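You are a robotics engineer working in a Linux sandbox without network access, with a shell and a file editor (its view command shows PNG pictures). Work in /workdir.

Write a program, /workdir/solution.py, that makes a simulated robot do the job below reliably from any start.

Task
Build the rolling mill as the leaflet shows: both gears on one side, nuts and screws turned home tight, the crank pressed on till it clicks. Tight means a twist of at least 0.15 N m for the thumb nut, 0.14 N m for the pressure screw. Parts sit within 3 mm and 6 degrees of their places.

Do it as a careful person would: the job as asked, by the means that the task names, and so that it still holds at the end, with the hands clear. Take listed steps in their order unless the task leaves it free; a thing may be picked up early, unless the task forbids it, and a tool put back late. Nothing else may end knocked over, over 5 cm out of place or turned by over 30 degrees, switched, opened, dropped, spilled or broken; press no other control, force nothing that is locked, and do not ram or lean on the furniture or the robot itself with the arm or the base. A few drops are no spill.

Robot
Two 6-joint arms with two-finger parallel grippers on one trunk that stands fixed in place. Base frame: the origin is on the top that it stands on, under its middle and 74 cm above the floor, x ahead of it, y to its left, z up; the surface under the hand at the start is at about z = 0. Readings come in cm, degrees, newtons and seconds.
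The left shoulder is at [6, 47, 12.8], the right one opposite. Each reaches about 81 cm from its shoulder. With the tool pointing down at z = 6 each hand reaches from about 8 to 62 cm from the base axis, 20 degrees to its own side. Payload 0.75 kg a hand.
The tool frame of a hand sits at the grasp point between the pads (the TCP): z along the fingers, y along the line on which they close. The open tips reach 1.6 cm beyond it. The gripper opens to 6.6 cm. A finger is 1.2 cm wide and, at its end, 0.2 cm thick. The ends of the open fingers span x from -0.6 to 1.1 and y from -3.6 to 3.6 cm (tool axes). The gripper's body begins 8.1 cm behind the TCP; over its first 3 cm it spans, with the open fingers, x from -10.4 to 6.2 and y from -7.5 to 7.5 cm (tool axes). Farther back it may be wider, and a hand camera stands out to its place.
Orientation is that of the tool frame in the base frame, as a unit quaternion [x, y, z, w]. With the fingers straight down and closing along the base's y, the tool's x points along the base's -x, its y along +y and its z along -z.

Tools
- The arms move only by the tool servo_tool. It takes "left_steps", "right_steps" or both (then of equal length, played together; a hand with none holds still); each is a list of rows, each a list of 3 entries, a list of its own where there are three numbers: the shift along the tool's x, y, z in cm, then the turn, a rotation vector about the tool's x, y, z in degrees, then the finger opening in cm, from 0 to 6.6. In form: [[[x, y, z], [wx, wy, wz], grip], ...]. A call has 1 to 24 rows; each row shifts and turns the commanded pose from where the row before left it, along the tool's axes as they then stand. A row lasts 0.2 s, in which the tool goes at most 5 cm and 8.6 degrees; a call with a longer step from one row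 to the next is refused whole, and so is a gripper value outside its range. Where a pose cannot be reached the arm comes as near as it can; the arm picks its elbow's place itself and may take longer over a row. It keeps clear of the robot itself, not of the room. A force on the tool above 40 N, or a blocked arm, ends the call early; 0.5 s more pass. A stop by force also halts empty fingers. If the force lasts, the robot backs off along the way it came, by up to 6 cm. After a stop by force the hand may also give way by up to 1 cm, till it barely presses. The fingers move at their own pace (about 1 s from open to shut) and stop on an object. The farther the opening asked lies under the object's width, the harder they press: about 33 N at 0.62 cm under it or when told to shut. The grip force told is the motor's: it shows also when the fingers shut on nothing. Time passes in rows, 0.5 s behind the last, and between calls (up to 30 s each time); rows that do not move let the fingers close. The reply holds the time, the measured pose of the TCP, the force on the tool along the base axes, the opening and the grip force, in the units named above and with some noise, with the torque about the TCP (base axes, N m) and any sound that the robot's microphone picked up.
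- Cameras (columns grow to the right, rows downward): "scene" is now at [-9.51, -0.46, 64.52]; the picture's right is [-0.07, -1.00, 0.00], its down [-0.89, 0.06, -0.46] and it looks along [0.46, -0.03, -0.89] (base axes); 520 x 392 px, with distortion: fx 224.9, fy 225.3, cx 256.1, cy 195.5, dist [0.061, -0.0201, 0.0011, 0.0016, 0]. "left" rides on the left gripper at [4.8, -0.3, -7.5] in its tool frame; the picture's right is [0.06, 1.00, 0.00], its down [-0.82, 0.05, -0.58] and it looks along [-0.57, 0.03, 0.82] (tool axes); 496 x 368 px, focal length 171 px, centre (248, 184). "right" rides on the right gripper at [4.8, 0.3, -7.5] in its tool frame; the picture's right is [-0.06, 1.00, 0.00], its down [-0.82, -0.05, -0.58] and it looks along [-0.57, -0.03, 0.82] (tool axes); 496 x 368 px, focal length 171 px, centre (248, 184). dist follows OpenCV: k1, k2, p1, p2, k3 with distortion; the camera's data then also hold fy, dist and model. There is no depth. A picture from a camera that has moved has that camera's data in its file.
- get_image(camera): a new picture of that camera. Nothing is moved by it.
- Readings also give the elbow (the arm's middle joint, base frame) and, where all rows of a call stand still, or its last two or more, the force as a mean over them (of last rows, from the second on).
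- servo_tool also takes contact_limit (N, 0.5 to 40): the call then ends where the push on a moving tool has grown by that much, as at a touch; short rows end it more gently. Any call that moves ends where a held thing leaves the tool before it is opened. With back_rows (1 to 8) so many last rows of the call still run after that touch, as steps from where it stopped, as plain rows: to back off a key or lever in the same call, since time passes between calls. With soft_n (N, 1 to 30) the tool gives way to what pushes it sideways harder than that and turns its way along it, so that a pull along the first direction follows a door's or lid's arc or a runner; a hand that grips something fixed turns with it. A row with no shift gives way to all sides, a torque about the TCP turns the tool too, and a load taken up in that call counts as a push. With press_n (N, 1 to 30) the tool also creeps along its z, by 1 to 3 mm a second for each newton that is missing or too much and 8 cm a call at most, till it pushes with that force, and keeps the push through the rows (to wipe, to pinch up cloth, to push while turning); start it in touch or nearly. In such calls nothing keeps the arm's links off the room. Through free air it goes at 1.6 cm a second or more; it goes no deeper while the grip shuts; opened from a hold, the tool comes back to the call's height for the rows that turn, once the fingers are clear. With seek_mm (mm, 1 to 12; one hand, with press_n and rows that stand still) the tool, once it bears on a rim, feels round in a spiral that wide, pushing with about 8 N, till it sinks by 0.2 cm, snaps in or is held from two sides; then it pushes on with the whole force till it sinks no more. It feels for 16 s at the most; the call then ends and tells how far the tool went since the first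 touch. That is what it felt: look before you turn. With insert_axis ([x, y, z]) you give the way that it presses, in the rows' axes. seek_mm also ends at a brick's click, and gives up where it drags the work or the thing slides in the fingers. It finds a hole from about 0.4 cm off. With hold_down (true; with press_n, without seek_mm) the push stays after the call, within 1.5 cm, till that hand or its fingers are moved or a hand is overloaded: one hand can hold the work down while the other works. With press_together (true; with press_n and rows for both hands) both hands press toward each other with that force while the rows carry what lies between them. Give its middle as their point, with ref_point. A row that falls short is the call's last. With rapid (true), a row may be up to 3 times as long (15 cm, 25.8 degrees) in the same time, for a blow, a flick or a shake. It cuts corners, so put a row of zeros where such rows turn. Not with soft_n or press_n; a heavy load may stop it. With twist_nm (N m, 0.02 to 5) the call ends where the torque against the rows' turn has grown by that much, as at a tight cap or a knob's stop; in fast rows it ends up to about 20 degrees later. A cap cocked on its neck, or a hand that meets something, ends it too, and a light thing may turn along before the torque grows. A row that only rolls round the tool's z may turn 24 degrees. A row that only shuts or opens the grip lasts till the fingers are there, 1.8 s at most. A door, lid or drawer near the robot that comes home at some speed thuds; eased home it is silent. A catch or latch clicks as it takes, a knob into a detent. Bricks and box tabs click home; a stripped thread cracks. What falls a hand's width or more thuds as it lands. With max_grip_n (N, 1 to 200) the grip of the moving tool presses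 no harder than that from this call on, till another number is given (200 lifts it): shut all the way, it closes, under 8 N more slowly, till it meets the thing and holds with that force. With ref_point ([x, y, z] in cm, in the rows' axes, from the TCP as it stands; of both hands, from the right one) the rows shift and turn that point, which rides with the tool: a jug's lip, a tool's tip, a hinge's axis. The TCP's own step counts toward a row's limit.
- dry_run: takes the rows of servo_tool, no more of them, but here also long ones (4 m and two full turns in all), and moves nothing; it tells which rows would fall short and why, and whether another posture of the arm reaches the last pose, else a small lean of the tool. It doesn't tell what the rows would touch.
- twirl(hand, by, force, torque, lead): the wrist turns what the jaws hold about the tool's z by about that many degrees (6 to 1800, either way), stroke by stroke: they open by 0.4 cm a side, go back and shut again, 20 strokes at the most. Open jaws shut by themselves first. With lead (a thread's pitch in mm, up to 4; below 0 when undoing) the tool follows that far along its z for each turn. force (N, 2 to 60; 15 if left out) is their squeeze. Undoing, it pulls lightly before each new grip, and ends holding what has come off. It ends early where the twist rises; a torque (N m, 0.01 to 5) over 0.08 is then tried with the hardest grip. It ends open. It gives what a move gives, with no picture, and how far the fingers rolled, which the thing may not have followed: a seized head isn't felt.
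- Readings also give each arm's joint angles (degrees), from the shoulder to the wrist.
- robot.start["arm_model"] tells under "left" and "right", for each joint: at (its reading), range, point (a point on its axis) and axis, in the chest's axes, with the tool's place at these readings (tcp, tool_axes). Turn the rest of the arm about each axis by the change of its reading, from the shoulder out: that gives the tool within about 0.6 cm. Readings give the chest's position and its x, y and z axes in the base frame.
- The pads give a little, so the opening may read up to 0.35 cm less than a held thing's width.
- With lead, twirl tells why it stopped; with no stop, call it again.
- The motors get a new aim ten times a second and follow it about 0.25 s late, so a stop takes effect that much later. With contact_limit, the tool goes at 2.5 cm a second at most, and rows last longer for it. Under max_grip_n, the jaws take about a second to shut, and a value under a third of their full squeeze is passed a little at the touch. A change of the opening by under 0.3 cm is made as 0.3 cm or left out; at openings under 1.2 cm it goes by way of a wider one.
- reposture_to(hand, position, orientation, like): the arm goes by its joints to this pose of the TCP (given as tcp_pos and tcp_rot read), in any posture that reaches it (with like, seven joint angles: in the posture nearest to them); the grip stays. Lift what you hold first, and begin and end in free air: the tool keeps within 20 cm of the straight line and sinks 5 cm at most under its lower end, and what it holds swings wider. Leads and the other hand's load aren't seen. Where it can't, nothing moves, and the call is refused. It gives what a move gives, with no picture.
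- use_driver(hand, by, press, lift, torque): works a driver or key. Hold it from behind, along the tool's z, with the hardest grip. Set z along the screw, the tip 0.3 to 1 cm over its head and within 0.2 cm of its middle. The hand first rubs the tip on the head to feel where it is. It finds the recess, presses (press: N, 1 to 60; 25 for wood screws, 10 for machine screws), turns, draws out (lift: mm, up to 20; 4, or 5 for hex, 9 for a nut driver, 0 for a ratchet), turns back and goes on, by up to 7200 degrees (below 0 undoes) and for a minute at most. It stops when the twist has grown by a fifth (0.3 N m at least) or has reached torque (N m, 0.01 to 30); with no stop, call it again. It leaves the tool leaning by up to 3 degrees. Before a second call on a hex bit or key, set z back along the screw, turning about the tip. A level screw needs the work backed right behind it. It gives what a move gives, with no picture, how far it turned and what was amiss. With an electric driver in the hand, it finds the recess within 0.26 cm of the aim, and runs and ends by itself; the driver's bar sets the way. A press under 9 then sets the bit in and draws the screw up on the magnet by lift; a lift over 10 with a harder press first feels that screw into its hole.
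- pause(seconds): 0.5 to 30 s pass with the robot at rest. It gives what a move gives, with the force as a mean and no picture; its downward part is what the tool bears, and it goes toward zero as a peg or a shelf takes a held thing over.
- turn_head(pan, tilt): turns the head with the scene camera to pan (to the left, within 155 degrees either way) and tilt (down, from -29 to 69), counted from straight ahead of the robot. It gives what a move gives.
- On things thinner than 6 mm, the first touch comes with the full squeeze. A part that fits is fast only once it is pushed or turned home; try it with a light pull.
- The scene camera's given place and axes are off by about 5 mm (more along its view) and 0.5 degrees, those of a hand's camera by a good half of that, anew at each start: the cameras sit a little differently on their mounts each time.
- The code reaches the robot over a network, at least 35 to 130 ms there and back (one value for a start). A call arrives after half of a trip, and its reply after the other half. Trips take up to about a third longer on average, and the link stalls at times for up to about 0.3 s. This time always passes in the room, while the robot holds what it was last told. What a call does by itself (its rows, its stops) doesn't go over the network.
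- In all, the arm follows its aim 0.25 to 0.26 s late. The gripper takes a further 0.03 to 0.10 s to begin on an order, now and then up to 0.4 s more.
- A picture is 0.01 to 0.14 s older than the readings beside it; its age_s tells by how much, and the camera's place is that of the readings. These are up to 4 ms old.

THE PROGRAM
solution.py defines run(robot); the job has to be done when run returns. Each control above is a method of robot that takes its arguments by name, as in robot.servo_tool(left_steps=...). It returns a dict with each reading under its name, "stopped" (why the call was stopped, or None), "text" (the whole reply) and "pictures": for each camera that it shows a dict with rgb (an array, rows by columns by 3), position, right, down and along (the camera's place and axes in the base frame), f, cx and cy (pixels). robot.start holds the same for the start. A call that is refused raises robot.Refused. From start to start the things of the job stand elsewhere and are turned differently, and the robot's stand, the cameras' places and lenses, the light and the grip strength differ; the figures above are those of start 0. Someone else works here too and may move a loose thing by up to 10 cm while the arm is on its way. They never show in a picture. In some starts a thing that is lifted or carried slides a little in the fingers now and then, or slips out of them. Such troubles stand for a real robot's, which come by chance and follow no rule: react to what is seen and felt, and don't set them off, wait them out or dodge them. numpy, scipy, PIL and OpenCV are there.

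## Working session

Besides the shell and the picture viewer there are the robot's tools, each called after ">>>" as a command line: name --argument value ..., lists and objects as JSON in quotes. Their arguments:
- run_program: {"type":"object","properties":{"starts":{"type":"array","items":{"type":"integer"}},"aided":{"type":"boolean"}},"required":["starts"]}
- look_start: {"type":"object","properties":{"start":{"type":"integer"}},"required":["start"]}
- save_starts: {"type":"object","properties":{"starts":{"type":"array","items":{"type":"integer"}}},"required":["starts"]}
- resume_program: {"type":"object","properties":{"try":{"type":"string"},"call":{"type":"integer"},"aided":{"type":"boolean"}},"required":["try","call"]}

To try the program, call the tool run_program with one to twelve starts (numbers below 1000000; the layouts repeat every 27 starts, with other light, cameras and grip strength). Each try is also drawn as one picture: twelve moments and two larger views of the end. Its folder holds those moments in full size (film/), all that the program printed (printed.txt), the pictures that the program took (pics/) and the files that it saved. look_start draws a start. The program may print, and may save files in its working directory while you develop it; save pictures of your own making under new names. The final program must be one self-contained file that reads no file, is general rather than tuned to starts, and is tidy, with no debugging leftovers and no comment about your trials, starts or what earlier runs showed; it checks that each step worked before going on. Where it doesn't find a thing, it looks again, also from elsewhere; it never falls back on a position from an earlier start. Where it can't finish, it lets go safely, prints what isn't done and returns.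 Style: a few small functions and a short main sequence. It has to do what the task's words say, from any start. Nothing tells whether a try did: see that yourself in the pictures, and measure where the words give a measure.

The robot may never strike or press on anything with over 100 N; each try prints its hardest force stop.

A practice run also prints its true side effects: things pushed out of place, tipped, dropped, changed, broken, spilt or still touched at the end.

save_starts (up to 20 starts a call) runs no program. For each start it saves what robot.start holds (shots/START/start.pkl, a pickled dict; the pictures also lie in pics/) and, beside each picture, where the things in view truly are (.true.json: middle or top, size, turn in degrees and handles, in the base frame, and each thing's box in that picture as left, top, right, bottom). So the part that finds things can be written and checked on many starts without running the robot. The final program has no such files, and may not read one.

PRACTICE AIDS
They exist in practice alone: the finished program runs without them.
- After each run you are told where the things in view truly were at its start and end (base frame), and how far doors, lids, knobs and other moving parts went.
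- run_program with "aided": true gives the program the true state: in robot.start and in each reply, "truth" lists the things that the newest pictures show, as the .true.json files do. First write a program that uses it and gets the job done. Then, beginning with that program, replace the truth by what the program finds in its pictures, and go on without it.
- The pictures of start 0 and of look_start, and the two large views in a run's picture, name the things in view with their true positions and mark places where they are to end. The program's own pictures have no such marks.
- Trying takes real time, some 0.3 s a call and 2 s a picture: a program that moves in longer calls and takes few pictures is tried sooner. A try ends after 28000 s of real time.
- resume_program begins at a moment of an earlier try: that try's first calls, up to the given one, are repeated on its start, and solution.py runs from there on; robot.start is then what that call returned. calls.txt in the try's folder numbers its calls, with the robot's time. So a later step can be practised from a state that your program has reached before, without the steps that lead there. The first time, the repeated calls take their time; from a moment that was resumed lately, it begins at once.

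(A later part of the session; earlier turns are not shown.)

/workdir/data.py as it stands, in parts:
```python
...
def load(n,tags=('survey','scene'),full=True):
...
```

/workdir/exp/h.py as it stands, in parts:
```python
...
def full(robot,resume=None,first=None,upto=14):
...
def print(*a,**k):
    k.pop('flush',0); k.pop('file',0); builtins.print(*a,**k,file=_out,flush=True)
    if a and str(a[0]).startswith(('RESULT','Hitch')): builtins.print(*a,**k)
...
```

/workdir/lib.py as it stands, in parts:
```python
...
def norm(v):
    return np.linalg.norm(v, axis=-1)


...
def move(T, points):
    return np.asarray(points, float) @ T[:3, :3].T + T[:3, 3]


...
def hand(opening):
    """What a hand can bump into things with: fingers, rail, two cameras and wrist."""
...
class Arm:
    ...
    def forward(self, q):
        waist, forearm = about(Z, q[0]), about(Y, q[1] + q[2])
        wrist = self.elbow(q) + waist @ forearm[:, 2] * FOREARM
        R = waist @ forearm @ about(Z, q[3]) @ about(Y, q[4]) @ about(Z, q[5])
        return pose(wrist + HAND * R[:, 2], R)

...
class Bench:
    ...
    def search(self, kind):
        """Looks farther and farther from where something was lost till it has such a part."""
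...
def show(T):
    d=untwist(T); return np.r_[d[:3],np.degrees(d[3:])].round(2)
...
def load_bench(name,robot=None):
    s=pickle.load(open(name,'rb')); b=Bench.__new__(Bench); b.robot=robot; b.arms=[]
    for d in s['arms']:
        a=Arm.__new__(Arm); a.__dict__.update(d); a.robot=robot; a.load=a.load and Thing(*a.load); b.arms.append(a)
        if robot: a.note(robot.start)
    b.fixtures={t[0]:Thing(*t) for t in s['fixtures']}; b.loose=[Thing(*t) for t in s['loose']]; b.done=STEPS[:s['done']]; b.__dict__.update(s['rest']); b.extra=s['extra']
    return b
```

```bash
cd /workdir; export OMP_NUM_THREADS=1 OPENBLAS_NUM_THREADS=1; cat > t38.py <<'EOF'
from lib import *
import re
D=pickle.load(open('runs/034_start3/dry.pkl','rb'))
b=load_bench('runs/033_start3/c73.pkl'); a=b.arms[1]; a.errors=a.errors*0
ok=[];bad=[]
for path,t in D:
    if 'every row' in t: ok+=[a.forward(q) for q in path[-4:]]; continue
    m=re.search(r'\(row (\d+): the arm would meet the robot.s body; short by ([\d.]+)',t)
    if not m: print(t); continue
    k=int(m.group(1))-1
    ok+=[a.forward(q) for q in path[max(k-3,0):k]]; bad.append((a.forward(path[k]),float(m.group(2))))
print(len(ok),len(bad))
import itertools
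sk=hand(4.).skin
def prof(T,c):
    P=move(T,sk); r=norm(P[:,:2]-c); 
    return np.array([r[(P[:,2]>=z)&(P[:,2]<z+1)].min(initial=99) for z in range(0,30)])
for c in ((6,-47),(0,0)):
    O=np.array([prof(T,c) for T in ok]); 
    print('ok min radius by z',np.sort(O,0)[0].round(1)); print(np.sort(O,0)[3].round(1))
    env=np.sort(O,0)[0]
    for T,s in bad:
        p=prof(T,c)
        if p.min()<16: 
            z=(p-env).argmin(); P=move(T,sk); sel=(P[:,2]>=z)&(P[:,2]<z+1); i=norm(P[sel][:,:2]-c).argmin(); d=P[sel][i,:2]-c
            print('  z',z,'r %.1f'%p[z],'vs env %.1f'%(p-env).min(),'short',s,'az %.0f'%np.degrees(np.arctan2(d[1],d[0])),sk[sel][i].round(1))
EOF
python3 t38.py | cut -c1-250 | head -100
```

```text
1762 75
ok min radius by z [11.1 11.3 11.4 11.5 11.6 11.5 11.4 10.8  8.7  7.9  7.   5.2  5.2  4.9  4.5  2.2  0.4  0.2  0.8  0.9  0.4  0.1  0.1  0.1  0.6  0.1  0.7  0.2  0.2  0.1]
[16.7 15.3 14.3 13.  13.  12.2 12.  11.4  9.7  8.6  8.   6.5  6.   5.5  5.1  4.2  3.7  2.   2.   1.4  1.   0.3  0.2  0.6  0.9  0.8  0.9  0.9  0.8  0.7]
  z 7 r 10.7 vs env -0.1 short 2.1 az 94 [ 1.6 -3.8 -1.9]
  z 6 r 12.8 vs env 1.4 short 1.0 az 99 [ 1.3  3.2 -0.7]
  z 6 r 12.0 vs env 0.6 short 1.0 az 64 [ 2.1 -4.3 -3.6]
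  z 8 r 7.1 vs env -1.6 short 1.0 az 41 [ 1.  -2.3  1.4]
  z 8 r 8.6 vs env -0.1 short 0.7 az 52 [-0.4  2.5  1. ]
  z 6 r 11.7 vs env 0.3 short 0.6 az 50 [1.  2.3 1.4]
  z 8 r 10.8 vs env 2.0 short 0.5 az 27 [ 1.1 -2.5  1. ]
  z 6 r 11.1 vs env -0.3 short 1.7 az 130 [ 1.3  3.  -0.3]
  z 7 r 11.0 vs env 0.2 short 0.3 az 76 [ 1.6  3.8 -1.9]
  z 7 r 11.6 vs env 0.7 short 0.2 az 73 [1.  2.2 1.6]
  z 7 r 10.9 vs env 0.1 short 1.0 az 119 [1.  2.2 1.4]
  z 8 r 11.0 vs env 2.3 short 1.5 az 127 [-0.3 -2.3  1.4]
  z 6 r 11.2 vs env -0.2 short 0.6 az 43 [ 1.3  3.2 -0.7]
  z 6 r 11.7 vs env 0.3 short 0.8 az 85 [-1.1 -3.4 -1.1]
  z 6 r 11.7 vs env 0.3 short 1.5 az 94 [ 1.1 -2.7  0.6]
  z 6 r 10.3 vs env -1.1 short 2.2 az 72 [ 1.5 -3.6 -1.5]
  z 6 r 10.1 vs env -1.3 short 0.6 az 87 [ 1.  -2.2  1.6]
  z 6 r 13.1 vs env 1.7 short 0.3 az 49 [-1.3  3.8 -1.9]
  z 7 r 10.2 vs env -0.7 short 0.3 az 83 [1.1 2.2 0.9]
  z 7 r 12.0 vs env 1.2 short 0.6 az 102 [1.1 2.5 1. ]
  z 8 r 9.8 vs env 1.1 short 0.5 az 101 [ 1.  -2.2  1.6]
  z 6 r 11.4 vs env -0.0 short 0.6 az 51 [ 1.3  3.2 -0.7]
  z 26 r 0.5 vs env -0.1 short 1.0 az 35 [ -6.   -2.3 -14. ]
  z 7 r 10.3 vs env -0.5 short 1.9 az 84 [-0.3 -2.3  1.4]
  z 6 r 12.3 vs env 0.9 short 1.2 az 112 [1.  2.3 1.4]
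  z 8 r 9.2 vs env 0.5 short 1.0 az 109 [1.  2.2 1.6]
  z 7 r 11.6 vs env 0.7 short 0.3 az 83 [ 1.3 -3.2 -0.7]
  z 6 r 12.2 vs env 0.8 short 0.6 az 43 [ 1.8  4.1 -2.7]
  z 8 r 11.0 vs env 2.3 short 0.6 az 111 [1.  2.3 1.4]
  z 6 r 12.5 vs env 1.1 short 0.7 az 95 [ 1.1 -2.5  1. ]
  z 6 r 10.7 vs env -0.7 short 1.9 az 60 [ 1.  -2.2  1.6]
  z 9 r 7.7 vs env -0.1 short 0.9 az 102 [0.4 2.2 1.6]
  z 6 r 11.3 vs env -0.1 short 1.0 az 57 [1.2 2.9 0.2]
  z 7 r 11.1 vs env 0.3 short 1.0 az 33 [ 1.  -2.2  1.6]
  z 6 r 12.0 vs env 0.6 short 0.7 az 91 [-2.2 -4.6 -4.9]
  z 13 r 5.5 vs env 0.6 short 0.8 az 116 [ 1.3  3.2 -0.7]
  z 6 r 10.5 vs env -0.9 short 2.1 az 69 [ 1.5 -3.6 -1.5]
  z 6 r 13.2 vs env 1.8 short 3.3 az 103 [-2.  -4.4 -4. ]
  z 9 r 9.0 vs env 1.1 short 0.6 az 124 [ 1.1 -2.5  1. ]
  z 6 r 12.7 vs env 1.3 short 0.5 az 107 [-0.7 -2.9  0.2]
  z 7 r 12.1 vs env 1.2 short 0.5 az 89 [ 1.8  4.1 -2.7]
  z 7 r 11.3 vs env 0.5 short 1.3 az 88 [1.  2.3 1.4]
  z 6 r 12.0 vs env 0.6 short 1.1 az 58 [ 1.2 -2.9  0.2]
  z 7 r 11.9 vs env 1.0 short 0.8 az 40 [1.  2.3 1.4]
  z 7 r 11.3 vs env 0.4 short 0.2 az 78 [1.1 2.5 1. ]
  z 6 r 12.3 vs env 0.9 short 0.9 az 91 [1.  2.3 1.4]
  z 7 r 11.7 vs env 0.8 short 1.6 az 101 [1.  2.3 1.4]
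  z 6 r 12.8 vs env 1.4 short 0.9 az 106 [ 1.8 -4.1 -2.7]
  z 6 r 12.2 vs env 0.8 short 1.2 az 47 [ 1.2 -2.9  0.2]
ok min radius by z [6.  5.7 5.4 5.1 4.7 3.8 3.7 3.6 2.7 2.4 2.2 2.2 1.9 1.6 1.3 1.1 1.2 0.8 0.1 0.3 0.3 0.3 0.1 0.4 0.2 0.4 0.1 0.2 0.2 0.3]
[9.7 8.3 7.6 7.2 6.4 5.7 5.1 4.8 4.  4.1 3.2 3.  2.7 2.  2.  1.7 1.7 1.6 1.4 1.7 1.8 0.8 0.9 0.6 0.7 0.4 0.5 0.4 0.6 0.6]
  z 27 r 1.0 vs env 0.7 short 3.4 az 145 [-8.7  2.3 -8.3]
  z 27 r 2.9 vs env 2.6 short 0.3 az -127 [-2.7  7.5 -7.7]
  z 29 r 1.8 vs env 1.5 short 1.0 az -105 [-6.5 -2.3 -8.3]
  z 8 r 2.8 vs env 0.1 short 0.7 az -41 [ 2.5  7.5 -7.7]
  z 29 r 2.3 vs env 2.0 short 1.1 az 173 [-6.5 -2.3 -8.3]
  z 11 r 1.8 vs env -0.4 short 1.9 az -127 [ 2.   7.5 -7.7]
  z 23 r 2.6 vs env 2.2 short 1.1 az -160 [-11.6  -2.3  -9. ]
  z 16 r 2.7 vs env 1.5 short 1.1 az -144 [-10.5  -2.3  -8.3]
  z 13 r 1.5 vs env -0.1 short 0.7 az -49 [-2.7  7.5 -7.7]
  z 28 r 1.1 vs env 0.8 short 1.6 az 11 [ -4.2   0.  -12. ]
  z 25 r 1.0 vs env 0.6 short 0.4 az 131 [-2.7 -1.4 -7.7]
  z 11 r 1.1 vs env -1.1 short 1.1 az 180 [-9.6  2.3 -8.3]
  z 25 r 1.6 vs env 1.3 short 0.9 az -153 [-2.7  7.5 -7.7]
  z 3 r 4.9 vs env -0.2 short 1.3 az 1 [1.1 2.5 1. ]
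  z 29 r 2.5 vs env 2.2 short 1.2 az -13 [ -2.7  -7.5 -10.5]
  z 26 r 1.5 vs env 1.3 short 1.2 az -159 [-5.1 -2.3 -8.3]
  z 29 r 1.6 vs env 1.4 short 1.6 az 10 [-2.1 -2.4 -4.4]
  z 25 r 1.6 vs env 1.2 short 0.6 az -145 [ 2.7 -7.5 -7.7]
  z 29 r 5.9 vs env 5.7 short 0.5 az -145 [ 2.8 -4.7 -5.7]
  z 4 r 3.2 vs env -1.5 short 0.7 az -27 [-0.2  2.2  1.6]
  z 9 r 2.9 vs env 0.5 short 0.3 az 20 [-2.7 -7.5 -7.7]
  z 11 r 1.6 vs env -0.6 short 2.7 az -19 [-9.2 -2.3 -8.3]
  z 23 r 0.8 vs env 0.4 short 1.0 az 114 [-2.7 -1.4 -7.7]
  z 7 r 4.5 vs env 0.9 short 3.4 az -122 [-1.8  4.3 -3.6]
  z 26 r 0.1 vs env -0.1 short 0.9 az 70 [ -9.2  -2.3 -14. ]
  z 21 r 0.8 vs env 0.6 short 0.7 az -157 [-10.5  -2.3  -8.3]
```

```bash
cd /workdir; export OMP_NUM_THREADS=1 OPENBLAS_NUM_THREADS=1; cat >> t38.py <<'EOF'
print('=====')
import matplotlib
EOF
cat > t38.py <<'EOF'
from lib import *
import re
D=pickle.load(open('runs/034_start3/dry.pkl','rb'))[:260]
b=load_bench('runs/033_start3/c73.pkl'); a=b.arms[1]; a.errors=a.errors*0
ok=[];bad=[]
for path,t in D:
    if 'every row' in t: ok+=[a.forward(q) for q in path[-2:]]; continue
    m=re.search(r'\(row (\d+): the arm would meet the robot.s body; short by ([\d.]+)',t)
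    k=int(m.group(1))-1
    ok+=[a.forward(q) for q in path[max(k-2,0):k]]; bad.append(a.forward(path[k]))
im=np.full((700,1400,3),255,np.uint8)
for j,op in enumerate((4.,6.6)):
    sk=hand(op).skin
    for L,col in ((ok,(0,160,0)),(bad,(0,0,255))):
        for T in L:
            P=move(T,sk); P=P[P[:,2]<7]-[6,-47,0]
            if not len(P): continue
            p=P[norm(P[:,:2]).argmin()]
            cv2.circle(im,(int(350+700*j+p[0]*20),int(500-p[1]*20)),3,col,-1)
    for r in (10,12,14): cv2.circle(im,(350+700*j,500),r*20,(200,200,200),1)
    best=[]
    for H in np.arange(6,9.1,.5):
      for R in np.arange(9,14,.25):
        def d(T):
            P=move(T,sk)-[6,-47,0]; return np.hypot(np.maximum(norm(P[:,:2])-R,0),np.maximum(P[:,2]-H,0)).min()+min(0,np.maximum(norm(P[:,:2])-R,P[:,2]-H).min())
        do=np.array([d(T) for T in ok if norm(T[:2,3]-[6,-47])<21]); db=np.array([d(T) for T in bad])
        for m in (0,.5,1,1.5,2): best.append(((do<m).sum()+(db>m).sum(),H,R,m,(db>m).sum()))
    print(op,sorted(best)[:6])
cv2.imwrite('v/a.png',im)
EOF
python3 t38.py | cut -c1-950
```

```text
4.0 [(np.int64(27), np.float64(7.0), np.float64(11.75), 0.5, np.int64(21)), (np.int64(27), np.float64(8.5), np.float64(11.0), 0.5, np.int64(14)), (np.int64(28), np.float64(9.0), np.float64(11.5), 0, np.int64(14)), (np.int64(29), np.float64(6.5), np.float64(10.25), 2, np.int64(17)), (np.int64(29), np.float64(7.0), np.float64(10.0), 2, np.int64(14)), (np.int64(29), np.float64(7.5), np.float64(10.25), 1.5, np.int64(17))]
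6.6 [(np.int64(23), np.float64(7.0), np.float64(10.25), 1, np.int64(19)), (np.int64(24), np.float64(6.0), np.float64(9.5), 2, np.int64(21)), (np.int64(24), np.float64(6.5), np.float64(9.75), 1.5, np.int64(22)), (np.int64(24), np.float64(6.5), np.float64(10.0), 1.5, np.int64(19)), (np.int64(24), np.float64(7.5), np.float64(11.25), 0, np.int64(21)), (np.int64(25), np.float64(6.0), np.float64(9.75), 2, np.int64(18))]
```

View /workdir/v/a.png

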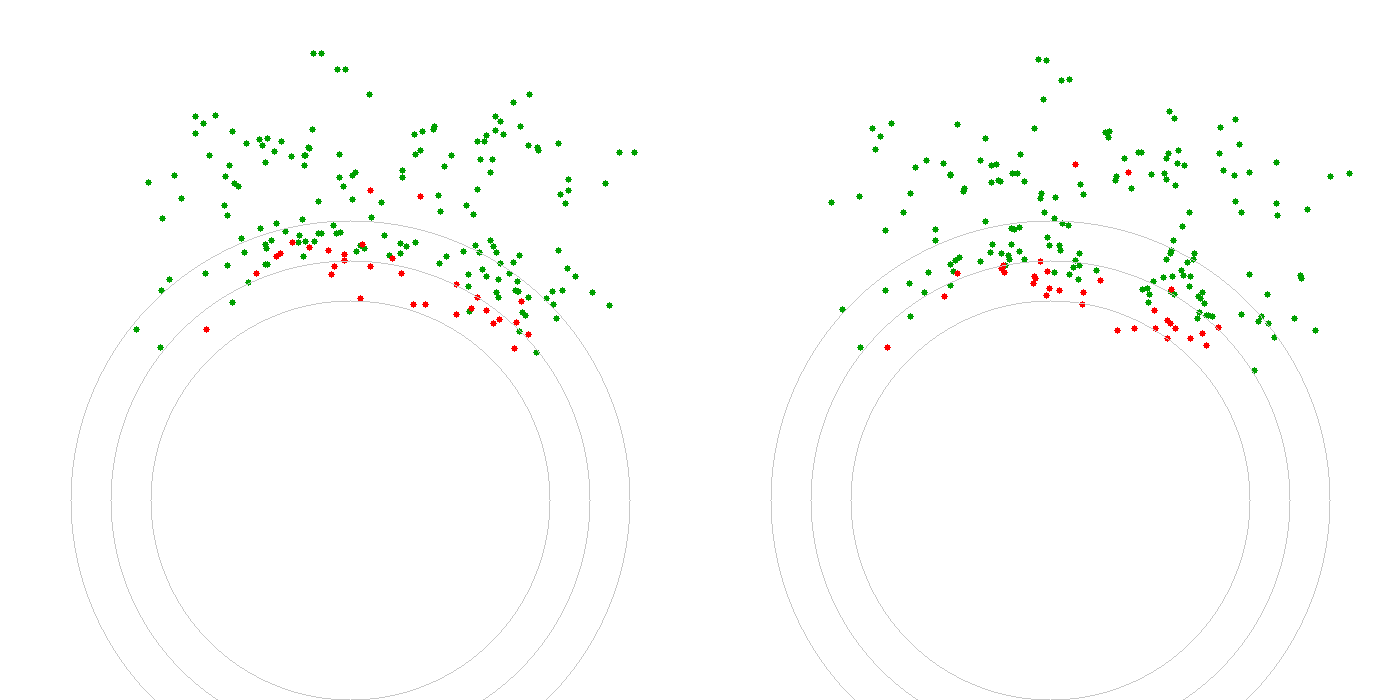

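```bash
cd /workdir; grep -n "checkpoint" runs/033_start1/log.txt | cut -c1-80 | tr '\n' ';'; echo; awk '/== checkpoint 9 /{f=1} f' runs/033_start1/log.txt | cut -c1-260 | head -230
```

```text
6:== checkpoint 0 [78 t166 cpu108];18:== checkpoint 1 [127 t288 cpu115];36:== checkpoint 2 [207 t426 cpu131];48:== checkpoint 3 [249 t494 cpu135];60:== checkpoint 4 [287 t558 cpu140];81:== checkpoint 5 [361 t688 cpu154];93:== checkpoint 6 [402 t755 cpu160];97:== checkpoint trouble [410 t777 cpu162];112:== checkpoint 7 [461 t884 cpu184];132:== checkpoint 8 [558 t1053 cpu207];144:== checkpoint 9 [597 t1118 cpu214];170:== checkpoint trouble [694 t1315 cpu230];183:== checkpoint 10 [724 t1372 cpu245];209:== checkpoint trouble [816 t1520 cpu260];230:== checkpoint 11 [894 t1678 cpu278];258:== checkpoint 12 [991 t1860 cpu292];279:== checkpoint trouble [1062 t2005 cpu325];319:== checkpoint 13 [1215 t2342 cpu400];373:== checkpoint 14 [1324 t2503 cpu411];
== checkpoint 9 [597 t1118 cpu214]
  examined [605 t1141 cpu218] right nut [ 16.99 -16.01   1.55] up [-0. -0.  1.] 0.72 3
  pick [605 t1141 cpu219] right nut lean 0>0 cost 0.5 to [20.09 -2.33 17.5 ]
   load [615 t1157 cpu220] moved [ 0.08 -0.07  0.    0.   -0.   -0.  ] est [ 16.81 -15.73   5.39] tilt 0.3 TRUE [16.8, -15.7, 5.4] 0 91.0
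   picked [615 t1157 cpu220] 2.08 vs plan [ 0.17 -0.07  0.06  0.   -0.36 -0.  ]
   load [620 t1165 cpu221] moved [-0.   -0.01 -0.01  0.    0.    0.  ] est [20.19 -1.99 19.94] tilt 1.5 TRUE [20.2, -2.0, 19.9] 2 89.0
   sight [620 t1165 cpu222] top [ 0.    0.05  0.02 -0.01  0.04 -0.42]
   aimed [624 t1173 cpu222] [ 0.03 -0.03 -0.09]
   let go [626 t1175 cpu222] [ 2.63 -4.37 17.6   0.74 -0.94 60.08] [3.8, 12.5, 6.0]
   seat [635 t1188 cpu223] nut 3 h0.63 m0.86 e0.46 c0.70 ([20.1, -2.4, 18.3], 91.0, 0)
   JUDGE 0.60
   aimed [643 t1203 cpu224] [-0.01  0.01  0.03]
   seat [644 t1204 cpu224] nut 1 h0.61 m0.90 e0.65 c0.73 ([20.1, -2.4, 18.3], 91.0, 0)
   seat [649 t1216 cpu225] nut 1 h0.55 m0.80 e0.59 c0.76 ([20.1, -2.4, 18.2], 126.0, 0)
   seat [654 t1229 cpu226] nut 1 h0.45 m0.81 e0.63 c0.75 ([20.1, -2.4, 18.1], 158.0, 0)
   seat [659 t1241 cpu226] nut 1 h0.34 m0.86 e0.63 c0.73 ([20.1, -2.4, 18.0], -171.0, 0)
   aimed [665 t1256 cpu227] [ 0.02 -0.05 -0.09]
   seat [666 t1257 cpu227] nut 1 h0.25 m0.87 e0.61 c0.73 ([20.1, -2.4, 17.9], -141.0, 0)
   aimed [671 t1270 cpu228] [-0.04 -0.01  0.01]
   seat [672 t1271 cpu228] nut 1 h0.25 m0.83 e0.65 c0.73 ([20.1, -2.4, 17.8], -110.0, 0)
   seat [677 t1283 cpu229] nut 1 h0.14 m0.93 e0.68 c0.74 ([20.1, -2.4, 17.8], -80.0, 0)
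   ! [678 t1287 cpu229] servo_tool stopped in row 17 (right hand): the torque grew by the amount asked; the commanded pose is now the measured one stopped in row 17 (right hand): the torque grew by the amount asked; the commanded pose is now the measured one
   aimed [693 t1314 cpu230] [-0.07 -0.1  -0.8 ]
   TROUBLE in snug [694 t1315 cpu230] the nut is not between the fingers
   TROUBLE in assemble [694 t1315 cpu230] the nut is not between the fingers
Hitch: the nut is not between the fingers
== checkpoint trouble [694 t1315 cpu230]
   let go [694 t1315 cpu230] None [3.2, 10.0, 0.1]
overview [699 t1322 cpu242] frame [17.5   2.07 -0.18] 0.74 fittings board [ 13.64 -23.45   0.4 ] 0.65 roller board [14.31 21.07 -6.2 ] 0.52 leaflet [48.5   4.24 20.33] 0.38
   seat [705 t1343 cpu244] nut 3 h-0.04 m0.85 e0.43 c0.75 ([20.1, -2.4, 17.7], 65.0, 0)
   JUDGE 0.00
   aimed [710 t1352 cpu245] [-0.03  0.06 -0.09]
   seat [711 t1354 cpu245] nut 1 h0.05 m0.86 e0.62 c0.72 ([20.1, -2.4, 17.7], 65.0, 0)
   ! [712 t1355 cpu245] servo_tool stopped in row 3 (right hand): the torque grew by the amount asked; the commanded pose is now the measured one stopped in row 3 (right hand): the torque grew by the amount asked; the commanded pose is now the measured one
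   aimed [718 t1365 cpu245] [ 0.02  0.01 -0.09]
   seat [719 t1366 cpu245] nut 1 h0.01 m0.77 e0.56 c0.72 ([20.1, -2.4, 17.7], 63.0, 0)
   snug [721 t1368 cpu245] 0.32 33.4
   let go [721 t1368 cpu245] None [2.8, 5.5, 4.6]
   TRUE [20.1, -2.4, 17.7] off 0.00 frame ([17.5, 2.0, 8.9], -90.0, 0)
== checkpoint 10 [724 t1372 cpu245]
  examined [732 t1391 cpu248] right nut [ 15.74 -22.94   1.53] up [ 0. -0.  1.] 0.71 3
  pick [732 t1391 cpu253] right nut lean 20>20 cost 1.6 to [14.92  6.48 17.5 ]
   load [741 t1409 cpu253] moved [ 0.05 -0.07  0.04  0.   -0.    0.  ] est [ 15.78 -23.29   5.47] tilt 0.2 TRUE [15.8, -23.3, 5.5] 0 45.0
   picked [741 t1409 cpu253] 2.06 vs plan [ 0.09 -0.07 -0.05  0.   -0.08  0.  ]
   load [745 t1417 cpu254] moved [-0.01 -0.    0.   -0.   -0.   -0.  ] est [14.81  6.76 19.29] tilt 0.3 TRUE [14.8, 6.7, 19.3] 1 123.0
   sight [745 t1417 cpu255] top [ 0.01  0.08 -0.01 -0.09 -0.11 -0.09]
   aimed [749 t1425 cpu255] [-0.02 -0.01 -0.05]
   load [754 t1429 cpu255] moved [ 0.    0.01  0.01 -0.    0.   -0.  ] est [14.89  6.26 19.33] tilt 0.4 TRUE [14.9, 6.2, 19.3] 0 123.0
   sight [754 t1429 cpu256] top [ 0.01  0.1  -0.   -0.06 -0.09 -0.2 ]
   aimed [762 t1444 cpu256] [-0.04 -0.01 -0.  ]
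   load [767 t1448 cpu256] moved [ 0.01 -0.    0.    0.    0.    0.  ] est [14.94  6.37 19.49] tilt 0.3 TRUE [14.9, 6.4, 19.5] 0 122.0
   sight [767 t1448 cpu257] top [ 0.04  0.05 -0.01 -0.12 -0.08 -0.14]
   aimed [773 t1460 cpu257] [-0.02  0.05  0.15]
   load [778 t1464 cpu257] moved [-0.06  0.01 -0.02  0.    0.   -0.  ] est [14.9   6.22 19.07] tilt 0.5 TRUE [14.9, 6.2, 19.0] 0 121.0
   sight [778 t1464 cpu258] top [ 0.04  0.05 -0.01 -0.09 -0.07 -0.16]
   aimed [782 t1472 cpu258] [-0.    0.01  0.14]
   load [787 t1476 cpu258] moved [ 0.05 -0.    0.03 -0.    0.    0.  ] est [14.91  6.27 19.21] tilt 0.2 TRUE [14.9, 6.3, 19.1] 0 121.0
   sight [787 t1476 cpu259] top [ 0.05  0.07 -0.01 -0.09 -0.12 -0.13]
   aimed [795 t1492 cpu259] [-0.01 -0.04  0.05]
   load [800 t1496 cpu259] moved [-0.07  0.01 -0.05  0.   -0.    0.  ] est [14.86  6.23 18.53] tilt 0.9 TRUE [14.9, 6.4, 18.3] 0 122.0
   sight [800 t1496 cpu260] top [ 0.03  0.06 -0.01 -0.1  -0.1  -0.1 ]
   ! [801 t1499 cpu260] servo_tool stopped in row 5 (right hand): the held thing left the tool; the commanded pose is now the measured one stopped in row 5 (right hand): the held thing left the tool; the commanded pose is now the measured one
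   aimed [812 t1516 cpu260] [0.34 0.01 0.72]
   TROUBLE in assemble [816 t1520 cpu260] the nut has slipped
Hitch: the nut has slipped
== checkpoint trouble [816 t1520 cpu260]
overview [818 t1524 cpu271] frame [17.5   2.07 -0.18] 0.74 fittings board [ 13.64 -23.45   0.4 ] 0.65 roller board [14.31 21.07 -6.2 ] 0.52 leaflet [48.5   4.24 20.33] 0.38
   seat [824 t1544 cpu273] nut 3 h0.56 m0.73 e0.21 c0.72 ([14.9, 6.4, 18.3], 106.0, 0)
   JUDGE 0.60
   aimed [832 t1558 cpu273] [ 0.03 -0.03  0.04]
   seat [833 t1560 cpu274] nut 1 h0.47 m0.84 e0.62 c0.79 ([14.9, 6.4, 18.3], 106.0, 0)
   seat [838 t1572 cpu274] nut 1 h0.39 m0.77 e0.55 c0.77 ([14.9, 6.4, 18.2], 136.0, 0)
   aimed [844 t1587 cpu275] [-0.02 -0.05 -0.06]
   seat [845 t1588 cpu275] nut 1 h0.30 m0.77 e0.53 c0.78 ([14.9, 6.4, 18.1], 165.0, 0)
   aimed [854 t1608 cpu276] [-0.06 -0.01 -0.01]
   seat [855 t1610 cpu276] nut 1 h0.26 m0.72 e0.55 c0.79 ([14.9, 6.4, 18.0], -165.0, 0)
   aimed [862 t1626 cpu276] [-0.07 -0.01  0.04]
   seat [863 t1627 cpu276] nut 1 h0.13 m0.71 e0.57 c0.78 ([14.9, 6.4, 17.9], -134.0, 0)
   seat [868 t1639 cpu277] nut 1 h0.05 m0.72 e0.53 c0.80 ([14.9, 6.4, 17.8], -105.0, 0)
   seat [873 t1651 cpu278] nut 1 h-0.06 m0.75 e0.56 c0.80 ([14.9, 6.4, 17.7], -75.0, 0)
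   ! [874 t1655 cpu278] servo_tool stopped in row 14 (left hand): the torque grew by the amount asked; the commanded pose is now the measured one stopped in row 14 (left hand): the torque grew by the amount asked; the commanded pose is now the measured one
   aimed [881 t1666 cpu278] [ 0.02 -0.03  0.06]
   seat [882 t1667 cpu278] nut 1 h0.10 m0.75 e0.55 c0.60 ([14.9, 6.4, 17.7], 106.0, 0)
   snug [891 t1675 cpu278] 0.391 33.2
   let go [891 t1675 cpu278] None [0.0, -1.7, -0.6]
   TRUE [14.9, 6.4, 17.7] off 0.00 frame ([17.5, 2.0, 8.9], -90.0, 0)
== checkpoint 11 [894 t1678 cpu278]
  examined [902 t1698 cpu281] right screw [ 31.07 -28.71   1.19] up [ 0.89 -0.39  0.22] 0.52 3
  pick [902 t1698 cpu282] right screw lean 38>40 cost 2.7 to [17.49 -2.33 15.7 ]
   load [913 t1716 cpu282] moved [ 0.19 -0.07  0.05 -0.02 -1.23  0.1 ] est [ 31.2  -29.16   5.04] tilt 76.5 TRUE [31.2, -29.0, 4.9] 77 15.0
   picked [913 t1716 cpu282] 2.86 vs plan [ 0.27 -0.07  0.01 -0.02 -1.3   0.1 ]
   load [918 t1727 cpu283] moved [-0.04  0.03  0.01  0.27  0.81  0.13] est [17.48 -2.45 21.56] tilt 0.6 TRUE [17.4, -2.5, 21.6] 0 -117.0
   sight [918 t1727 cpu284] top [ 0.04  0.06 -0.03 -0.17 -0.24 -0.32]
   aimed [921 t1733 cpu284] [-0.01 -0.03  0.01]
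   let go [924 t1736 cpu284] [ 0.03 -4.35 15.67  0.1   0.04 59.92] [0.5, 2.8, 1.7]
   seat [935 t1751 cpu286] screw 3 h0.58 m0.68 e0.26 c0.54 ([17.5, -2.4, 18.6], -117.0, 0)
   JUDGE 0.60
   aimed [940 t1761 cpu287] [-0.05 -0.04 -0.15]
   seat [941 t1762 cpu287] screw 1 h0.61 m0.70 e0.40 c0.76 ([17.5, -2.4, 18.6], -117.0, 0)
   aimed [947 t1777 cpu288] [-0.02 -0.07 -0.1 ]
   seat [948 t1778 cpu288] screw 1 h0.57 m0.55 e0.35 c0.68 ([17.5, -2.4, 18.5], -86.0, 0)
   aimed [956 t1797 cpu289] [ 0.01 -0.03  0.06]
   seat [957 t1798 cpu289] screw 1 h0.41 m0.53 e0.33 c0.67 ([17.5, -2.4, 18.4], -55.0, 0)
   aimed [967 t1820 cpu290] [0.07 0.04 0.01]
   seat [968 t1822 cpu290] screw 1 h0.35 m0.68 e0.34 c0.69 ([17.5, -2.4, 18.3], -24.0, 0)
   aimed [975 t1839 cpu291] [ 0.05 -0.02  0.11]
   seat [976 t1840 cpu291] screw 1 h0.21 m0.66 e0.32 c0.68 ([17.5, -2.4, 18.2], 7.0, 0)
   ! [977 t1843 cpu291] servo_tool stopped in row 11 (right hand): the torque grew by the amount asked; the commanded pose is now the measured one stopped in row 11 (right hand): the torque grew by the amount asked; the commanded pose is now the measured one
   aimed [982 t1850 cpu291] [-0.03  0.01 -0.03]
   seat [983 t1852 cpu292] screw 1 h0.12 m0.66 e0.33 c0.60 ([17.5, -2.4, 18.1], -108.0, 0)
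   snug [988 t1856 cpu292] 0.471 33.2
   let go [988 t1856 cpu292] None [4.6, 8.2, 2.2]
   ! [989 t1858 cpu292] servo_tool None right hand out of reach, approached as far as the arm can: row 1 (row 1: the arm can't take that pose from this posture; short by 0.0 cm and 3.0 degrees)
   TRUE [17.5, -2.4, 18.1] off 0.10 frame ([17.5, 2.0, 8.9], -90.0, 0)
== checkpoint 12 [991 t1860 cpu292]
  examined [999 t1890 cpu306] right screw [ 25.17 -15.93   2.33] up [ 1. -0. -0.] 0.46 3
  pick [999 t1890 cpu319] right screw lean 5>5 cost 5.0 to [32.78 -3.54  1.51]
   load [1008 t1915 cpu320] moved [-0.02 -0.06  0.12 -0.72 -0.01 -0.44] est [ 25.09 -16.18   5.96] tilt 89.1 TRUE [25.1, -16.2, 5.9] 90 168.0
   picked [1008 t1915 cpu320] 1.15 vs plan [-0.05 -0.08  0.12 -0.72 -0.01 -0.31]
   load [1010 t1918 cpu320] moved [-0.01  0.02 -0.    0.21  0.2  -0.45] est [33.22 -4.74  4.65] tilt 90.2 TRUE [33.1, -4.7, 4.6] 91 -140.0
   let go [1012 t1921 cpu320] [15.29 -5.41  1.56 91.07 16.48 39.32] [0.5, 1.5, 8.8]
  examined [1022 t1940 cpu322] right screw [34.25 -5.57  1.2 ] up [ 0.97 -0.04  0.25] 0.46 3
  pick [1022 t1940 cpu322] right screw lean 35>40 cost 2.4 to [17.52  6.47 15.7 ]
   load [1031 t1951 cpu322] moved [ 0.05  0.   -0.01 -0.56 -0.27  0.12] est [34.   -5.29  4.77] tilt 76.1 TRUE [34.0, -5.4, 4.6] 77 168.0
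   picked [1031 t1951 cpu322] 2.85 vs plan [ 0.21  0.   -0.13 -0.56 -0.37  0.12]
   load [1036 t1963 cpu323] moved [ 0.12 -0.01  0.02 -0.26 -1.33  0.06] est [16.21  4.5  21.21] tilt 0.6 TRUE [16.2, 4.4, 21.2] 0 -91.0
   sight [1036 t1963 cpu324] top [ 0.07  0.13 -0.   -0.   -0.07 -0.46]
   aimed [1045 t1982 cpu324] [-0.05 -0.03  0.01]
   load [1050 t1986 cpu324] moved [ 0.5   0.13 -0.08  1.19 -9.65  0.01] est [17.68  6.31 21.07] tilt 10.3 TRUE [17.4, 5.7, 21.3] 14 -95.0
   sight [1050 t1986 cpu324] top [ 0.08  0.1  -0.   -0.   -0.   -0.24]
   aimed [1057 t2001 cpu324] [-0.02 -0.   -0.1 ]
   load [1062 t2005 cpu325] moved [-0.02  0.01  0.    0.1   0.03  0.13] est [17.45  6.51 21.14] tilt 0.4 TRUE [17.2, 5.8, 21.3] 4 -95.0
   TROUBLE in sight [1062 t2005 cpu325] the frame is not where it was
   TROUBLE in assemble [1062 t2005 cpu325] the frame is not where it was
Hitch: the frame is not where it was
== checkpoint trouble [1062 t2005 cpu325]
  set aside [1062 t2005 cpu325] right
   let go [1066 t2016 cpu326] [  14.87   -2.61    0.02   -2.8    -1.42 -103.32] [0.8, 0.8, 3.6]
overview [1071 t2023 cpu338] frame [17.5   2.07 -0.18] 0.74 fittings board [ 13.64 -23.45   0.4 ] 0.65 roller board [14.31 21.07 -6.2 ] 0.52 leaflet [48.5   4.24 20.33] 0.38
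   seat [1079 t2046 cpu341] screw 3 h0.46 m0.28 e0.08 c-0.04 ([17.5, -2.4, 18.1], -117.0, 0)
   JUDGE 8.80
   ! [1081 t2055 cpu342] servo_tool None right hand out of reach, approached as far as the arm can: row 14 (row 14: the arm is stretched; short by 1.1 cm and 1.0 degrees)
survey [1097 t2083 cpu345] cra[ 20.7 -29.7   2.1]0.65 scr[34.5  6.6  3.1]0.41
  examined [1103 t2118 cpu367] right screw [34.56  6.51  3.32] up [-0. -0. -1.] 0.48 3
  pick [1103 t2118 cpu387] right screw lean 50>40 cost 10.7 to [33.26 -4.49  1.51]
   load [1112 t2150 cpu387] moved [-0.02 -0.1  -0.   -0.4   0.12  0.36] est [34.52  6.88  6.88] tilt 178.7 TRUE [34.4, 7.0, 6.6] 179 56.0
   picked [1112 t2150 cpu387] 0.63 vs plan [-0.13 -0.1  -0.19 -0.4   0.07  0.36]
   load [1115 t2158 cpu388] moved [-0.05  0.04 -0.    0.38  0.57  0.16] est [34.12 -1.54  4.79] tilt 88.8 TRUE [34.0, -1.5, 4.4] 90 -174.0
   let go [1117 t2162 cpu388] [ 15.79  -6.56   1.8  -65.31 -71.86 -65.98] [-1.1, -2.4, 6.8]
  examined [1128 t2183 cpu390] left screw [33.08 -1.63  0.95] up [ 0.92 -0.31  0.23] 0.48 3
  pick [1128 t2183 cpu390] left screw lean 27>50 cost 2.9 to [17.52  6.47 15.7 ]
   load [1140 t2204 cpu391] moved [-0.07 -0.05  0.05 -0.04 -0.04 -0.07] est [32.96 -1.38  4.38] tilt 75.6 TRUE [32.9, -1.5, 4.5] 76 165.0
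   picked [1140 t2204 cpu391] 2.86 vs plan [-0.14 -0.05  0.11 -0.04  0.19 -0.07]
   load [1145 t2216 cpu391] moved [ 0.03  0.01 -0.    0.13  0.02  0.01] est [17.33  6.5  21.33] tilt 0.3 TRUE [17.3, 6.4, 21.3] 0 -75.0
   sight [1145 t2216 cpu392] top [ 0.08  0.06  0.   -0.   -0.    0.04]
   aimed [1150 t2227 cpu392] [-0.04  0.    0.08]
   let go [1153 t2230 cpu392] [-0.04  4.29 15.74 -0.01  0.34 75.  ] [-0.1, -1.4, 1.8]
   seat [1164 t2244 cpu395] screw 3 h0.57 m0.60 e0.25 c0.56 ([17.5, 6.4, 18.6], -72.0, 0)
   JUDGE 0.60
   aimed [1170 t2256 cpu395] [ 0.06  0.02 -0.12]
   seat [1171 t2257 cpu396] screw 1 h0.67 m0.80 e0.41 c0.69 ([17.4, 6.4, 18.6], -72.0, 0)
   aimed [1176 t2270 cpu396] [ 0.    0.   -0.05]
   seat [1177 t2271 cpu397] screw 1 h0.49 m0.66 e0.37 c0.64 ([17.5, 6.4, 18.5], -42.0, 0)
   aimed [1182 t2284 cpu397] [0.04 0.02 0.06]
   seat [1183 t2285 cpu398] screw 1 h0.39 m0.63 e0.36 c0.64 ([17.5, 6.4, 18.4], -11.0, 0)
   aimed [1191 t2305 cpu398] [ 0.06 -0.03  0.14]
   seat [1192 t2306 cpu398] screw 1 h0.26 m0.67 e0.37 c0.64 ([17.5, 6.4, 18.3], 19.0, 0)
   aimed [1197 t2319 cpu399] [-0.02  0.06  0.08]
   seat [1198 t2320 cpu400] screw 1 h0.15 m0.63 e0.35 c0.64 ([17.5, 6.4, 18.2], 50.0, 0)
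   ! [1199 t2323 cpu400] servo_tool stopped in row 11 (left hand): the torque grew by the amount asked; the commanded pose is now the measured one stopped in row 11 (left hand): the torque grew by the amount asked; the commanded pose is now the measured one
   aimed [1205 t2332 cpu400] [ 0.01 -0.06  0.02]
   seat [1206 t2333 cpu400] screw 1 h0.05 m0.72 e0.36 c0.60 ([17.5, 6.4, 18.1], -63.0, 0)
   snug [1212 t2338 cpu400] 0.511 33.2
   let go [1212 t2338 cpu400] None [0.2, -4.6, 1.6]
   TRUE [17.5, 6.4, 18.1] off 0.10 frame ([17.5, 2.0, 8.9], -90.0, 0)
== checkpoint 13 [1215 t2342 cpu400]
  examined [1223 t2363 cpu403] right crank [ 20.68 -29.67   2.11] up [ 0.  1. -0.] 0.69 3
  pick [1223 t2363 cpu404] right crank lean 10>10 cost 1.9 to [17.48 -4.43  8.65]
   load [1233 t2381 cpu405] moved [ 0.07  0.19 -0.11  0.79 -0.22 -0.6 ] est [ 20.68 -29.41   5.82] tilt 91.1 TRUE [20.8, -29.5, 5.7] 90 0.0
   picked [1233 t2381 cpu405] 2.29 vs plan [ 0.07  0.1  -0.21  0.86 -0.22 -0.6 ]
   load [1236 t2385 cpu405] moved [ 0.02  0.04  0.03 -0.19 -0.01 -0.01] est [ 18.36 -10.76   8.63] tilt 89.1 TRUE [18.3, -10.8, 8.5] 89 0.0
   sight [1236 t2385 cpu406] top [ 0.06  0.23  0.02  0.05 -0.07 -0.42]
   aimed [1244 t2401 cpu406] [ 0.04 -0.03  0.03]
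   load [1249 t2405 cpu406] moved [-0.06  0.14  0.12  0.63  0.98 -0.71] est [ 20.73 -10.13   8.76] tilt 90.8 TRUE [20.8, -10.1, 8.6] 91 1.0
   sight [1249 t2405 cpu407] top [ 0.03  0.19  0.04  0.06 -0.05 -0.03]
   aimed [1254 t2415 cpu407] [-0.   -0.01  0.04]
   load [1259 t2419 cpu407] moved [-0.03  0.13  0.07  0.97  0.49 -0.38] est [ 20.68 -10.08   8.76] tilt 91.1 TRUE [20.7, -10.1, 8.6] 92 1.0
   sight [1259 t2419 cpu407] top [ 0.04  0.02  0.04  0.03 -0.06  0.31]
   aimed [1267 t2435 cpu407] [0.01 0.04 0.05]
   let go [1270 t2438 cpu407] [-0.06 -6.45  8.71 89.88 -0.1  -0.1 ] [-2.4, -6.3, -1.4]
   seat [1281 t2453 cpu411] crank 3 h0.70 m0.27 e0.12 c0.19 ([18.3, -8.1, 5.2], 41.0, 99)
   JUDGE 0.96
     press [1290 t2471 cpu411] left [0.12 8.21 8.75] [-0.9, 3.5, -0.4]
     press [1291 t2472 cpu411] left [0.09 7.99 8.72] [-0.8, 3.2, 1.0]
     press [1292 t2473 cpu411] left [0.04 7.88 8.77] [-0.6, 2.8, 0.6]
     press [1293 t2474 cpu411] left [0.   7.84 8.58] [-1.1, 4.9, 0.5]
     press [1294 t2475 cpu411] left [0.07 7.83 8.42] [-2.1, 8.9, -1.1]
     press [1295 t2476 cpu411] left [-0.04  7.7   8.5 ] [-3.5, 9.3, -0.6]
     press [1296 t2477 cpu411] right [ 0.41 -9.42  8.71] [-0.4, -2.3, 0.3]
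     press [1297 t2478 cpu411] right [ 0.03 -9.26  8.57] [-1.2, -5.1, -0.2]
     press [1298 t2478 cpu411] right [ 0.06 -9.21  8.63] [-2.1, -6.1, -0.7]
     press [1299 t2479 cpu411] right [-0.11 -9.03  8.68] [-1.4, -5.8, 0.4]
     press [1300 t2480 cpu411] right [-0.08 -9.02  8.49] [-2.4, -7.6, -0.1]
     press [1301 t2481 cpu411] right [-0.04 -9.01  8.39] [-1.7, -10.1, 0.0]
     press [1302 t2482 cpu411] right [-0.07 -9.01  8.37] [-2.7, -13.0, -0.1]
     press [1303 t2483 cpu411] right [ 0.02 -9.    8.4 ] [-2.1, -14.0, -2.1]
     press [1304 t2483 cpu411] right [ 0.05 -8.91  8.54] [-3.0, -16.6, -0.8]
     press [1305 t2484 cpu411] right [ 0.12 -8.9   8.41] [-2.4, -18.3, -0.7]
     press [1306 t2485 cpu411] right [ 0.15 -8.87  8.46] [-2.4, -17.9, -1.4]
     press [1307 t2486 cpu411] right [ 0.2  -8.84  8.47] [-2.0, -20.3, 0.1]
     press [1308 t2487 cpu411] right [ 0.27 -8.77  8.59] [-2.3, -22.3, -0.8]
     press [1309 t2488 cpu411] left [0.41 7.85 8.46] [-0.8, 14.2, 0.9]
     press [1310 t2489 cpu411] left [0.27 7.85 8.37] [-0.9, 12.5, -0.4]
     press [1311 t2489 cpu411] left [0.04 7.88 8.32] [-0.8, 14.8, -1.3]
     press [1312 t2490 cpu411] left [-0.03  7.89  8.36] [-1.6, 18.3, 0.0]
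     press [1313 t2491 cpu411] left [0.02 7.88 8.39] [-2.9, 19.6, -2.3]
     press [1314 t2492 cpu411] left [0.05 7.89 8.39] [-1.8, 23.0, -1.3]
     press [1315 t2493 cpu411] left [0.11 7.84 8.45] [-2.3, 23.4, -1.9]
     press [1316 t2494 cpu411] left [0.11 7.89 8.32] [-2.1, 27.0, -1.3]
     press [1317 t2494 cpu411] left [0.22 7.85 8.39] [-2.4, 29.4, -1.8]
   ! [1318 t2495 cpu411] servo_tool None heard: snap
     press [1318 t2495 cpu411] left [0.28 7.8  8.5 ] [-2.3, 28.0, -0.3]
     press [1319 t2496 cpu411] right [ 0.41 -8.9   8.7 ] [0.9, -7.5, -0.3]
     press [1320 t2498 cpu411] left [-0.    7.57  8.84] [2.5, 5.4, -0.9]
     press [1321 t2498 cpu411] right [ 0.07 -9.45  9.02] [1.9, 5.1, -0.4]
     press [1322 t2500 cpu411] left [0.09 8.24 8.95] [2.4, -4.2, -0.3]
     press [1323 t2501 cpu411] right [  0.59 -11.99   9.02] [2.5, 5.0, -1.7]
     press [1324 t2503 cpu411] left [-0.04 10.55  9.04] [1.8, -5.2, -1.2]
   TRUE [17.5, -8.0, 5.6] off 0.18 frame ([17.5, 2.0, 8.9], -90.0, 0)
== checkpoint 14 [1324 t2503 cpu411]
```

```bash
cd /workdir; sed -n 676,696p runs/033_start1/calls.txt | cut -c1-400; grep -rh "joints allow" runs/*/printed.txt | head -3 | cut -c1-400; ls runs/033_start1/film runs/033_start1/pics | head -30
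```

```text
676 1281.1 s get_image
677 1283.2 s servo_tool
678 1287.2 s servo_tool
679 1288.3 s servo_tool
680 1289.1 s servo_tool
681 1289.3 s get_image
682 1291.8 s servo_tool
683 1293.8 s servo_tool
684 1295.9 s servo_tool
685 1297.9 s servo_tool
686 1300.0 s servo_tool
687 1301.8 s servo_tool
688 1303.7 s servo_tool
689 1305.5 s servo_tool
690 1307.4 s servo_tool
691 1309.7 s servo_tool
692 1312.0 s servo_tool
693 1314.1 s servo_tool
694 1315.3 s servo_tool
695 1316.4 s servo_tool
696 1317.7 s servo_tool
left joints allow a turn about the tool's z of: [230.0, -110.0]
  push 0.15 [-0.01 -0.03 -0.39 -0.18  0.08 -0.06] [2.9, 9.4, 0.3] right joints allow a turn about the tool's z of: [100.0, -240.0]
  push 0.8 [ 0.01 -0.02 -1.08  0.05 -0.02 -0.03] [2.6, 8.9, 0.9] right joints allow a turn about the tool's z of: [100.0, -240.0]
runs/033_start1/film:
00_0s.png
01_67s.png
02_127s.png
03_273s.png
04_422s.png
05_653s.png
06_927s.png
07_1148s.png
08_1401s.png
09_1785s.png
10_2143s.png
11_2513s.png

runs/033_start1/pics:
000_left.json
000_left.png
000_right.json
000_right.png
000_scene.json
000_scene.png
001_scene.json
001_scene.png
005_scene.json
005_scene.png
006_left.json
006_left.png
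009_left.json
009_left.png
012_left.json
```

```bash
cd /workdir; export OMP_NUM_THREADS=1 OPENBLAS_NUM_THREADS=1; cat > t39.py <<'EOF'
from lib import *
for c in (597,694,724,816):
    b=load_bench(f'runs/033_start1/c{c}.pkl'); a=b.arms[1]
    print(c,'q',np.degrees(a.q),'aim',np.degrees(a.aim),'droop',np.degrees(a.droop),a.opening,show(a.tool)[:3])
L=pickle.load(open('runs/033_start1/log.pkl','rb'))
for l in L:
    if 660<l['n']<720: print(l['n'],l['side'],np.degrees(l['q']),show(l['tool'])[:3],l['opening'])
EOF
python3 t39.py; cat vw.py
```

```text
597 q [ 38.48 -19.54 107.45   1.05  92.03  -6.15] aim [ 32.91 -19.35 111.42   3.91  90.16 -12.12] droop [ 2.58 -0.23 -3.61 -3.    2.1   4.97] 4.09 [ 25.46 -30.24  24.5 ]
694 q [70.97 23.57 66.66  0.5  93.1  55.57] aim [71.25 22.94 66.28  0.53 94.08 55.76] droop [-0.22 -0.14 -0.   -0.06 -0.37 -2.  ] 2.48 [20.33 -2.23 18.23]
724 q [ 70.99  24.54  54.78   0.02 103.5   56.86] aim [ 71.13  24.96  54.14   0.03 103.86  58.05] droop [ 0.02  0.21  0.28 -0.   -0.18 -1.39] 3.75 [20.49 -2.23 23.61]
816 q [79.82 24.39 62.49 -1.63 76.38  2.36] aim [80.93 26.25 62.82 -1.5  76.34  3.  ] droop [-0.96 -1.23 -0.69 -0.23  0.22 -0.51] 0.0 [15.28  6.54 20.91]
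663 right [  71.13   22.22   66.28    0.35   93.97 -164.54] [20.16 -2.5  19.54] 3.84
670 right [  71.25   22.7    66.18    0.21   94.24 -164.59] [20.11 -2.49 19.2 ] 3.84
676 right [  71.25   22.6    66.18    0.27   94.06 -164.8 ] [20.11 -2.44 19.28] 3.84
681 right [71.39 22.71 65.97  0.33 94.1  53.97] [20.   -2.33 19.3 ] 3.83
701 right [ 66.46  -6.53 117.69   4.89  63.1  -28.91] [ 17.05 -15.66  13.07] 6.57
703 right [72.1  -4.47 98.19 -1.97 79.37 10.1 ] [ 17.04 -12.07  21.89] 6.57
705 right [75.08 21.05 62.04 -0.38 99.8  72.43] [17.09 -2.49 22.69] 6.57
709 right [  70.92   24.44   57.55    0.64  100.95 -165.42] [20.4  -2.04 22.26] 3.76
715 right [71.47 22.93 65.75  0.09 94.29 54.79] [20.02 -2.3  19.23] 3.83
from lib import *
import sys
def pics(run):
    L=pickle.load(open(f'/workdir/runs/{run}/log.pkl','rb')); P=[]
    for e in L:
        p=Picture(dict(right=X,down=Y,along=Z,position=[0,0,0],rgb=cv2.imdecode(e['jpg'],1),f=e['f'][0],cx=e['c'][0]+.5,cy=e['c'][1]+.5))
        p.__dict__.update({k:e[k] for k in('T','tool','q','n','side','tag','step','wood','opening','mount')}); p.truth=e.get('truth'); p.items=e.get('items',[])
        cov=p.silhouette(fingers(e['opening']),p.T@inv(e['mount'])); cov[310:]=1
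        p.free=cv2.erode(1-cov,np.ones((5,5),np.uint8),borderValue=0); P.append(p)
    return P
def colours(P):
    for p in P: p.read_colours(p.wood)
    return P
if __name__=='__main__':
    P=pics(sys.argv[1]); a,b=map(int,sys.argv[2:4]); mode=sys.argv[4] if len(sys.argv)>4 else 'crop'
    P=[p for p in P if a<=p.n<=b and (p.items or mode!='crop')][:12]; ims=[]
    for p in P:
        im=draw(p,p.items,4 if mode=='crop' else 2,True if mode=='crop' else None).copy(); s=im.shape[1]/400; cv2.putText(im,f'{p.n} {p.side} {p.tag}',(5,int(20*s)),0,.6*s,(255,255,255),max(1,int(s))); ims.append(im)
    tile(ims,'/workdir/v/a.png',min(4 if mode=='crop' else 3,len(ims)),*((380,) if mode=='crop' else (496,368))); print([p.n for p in P])
```

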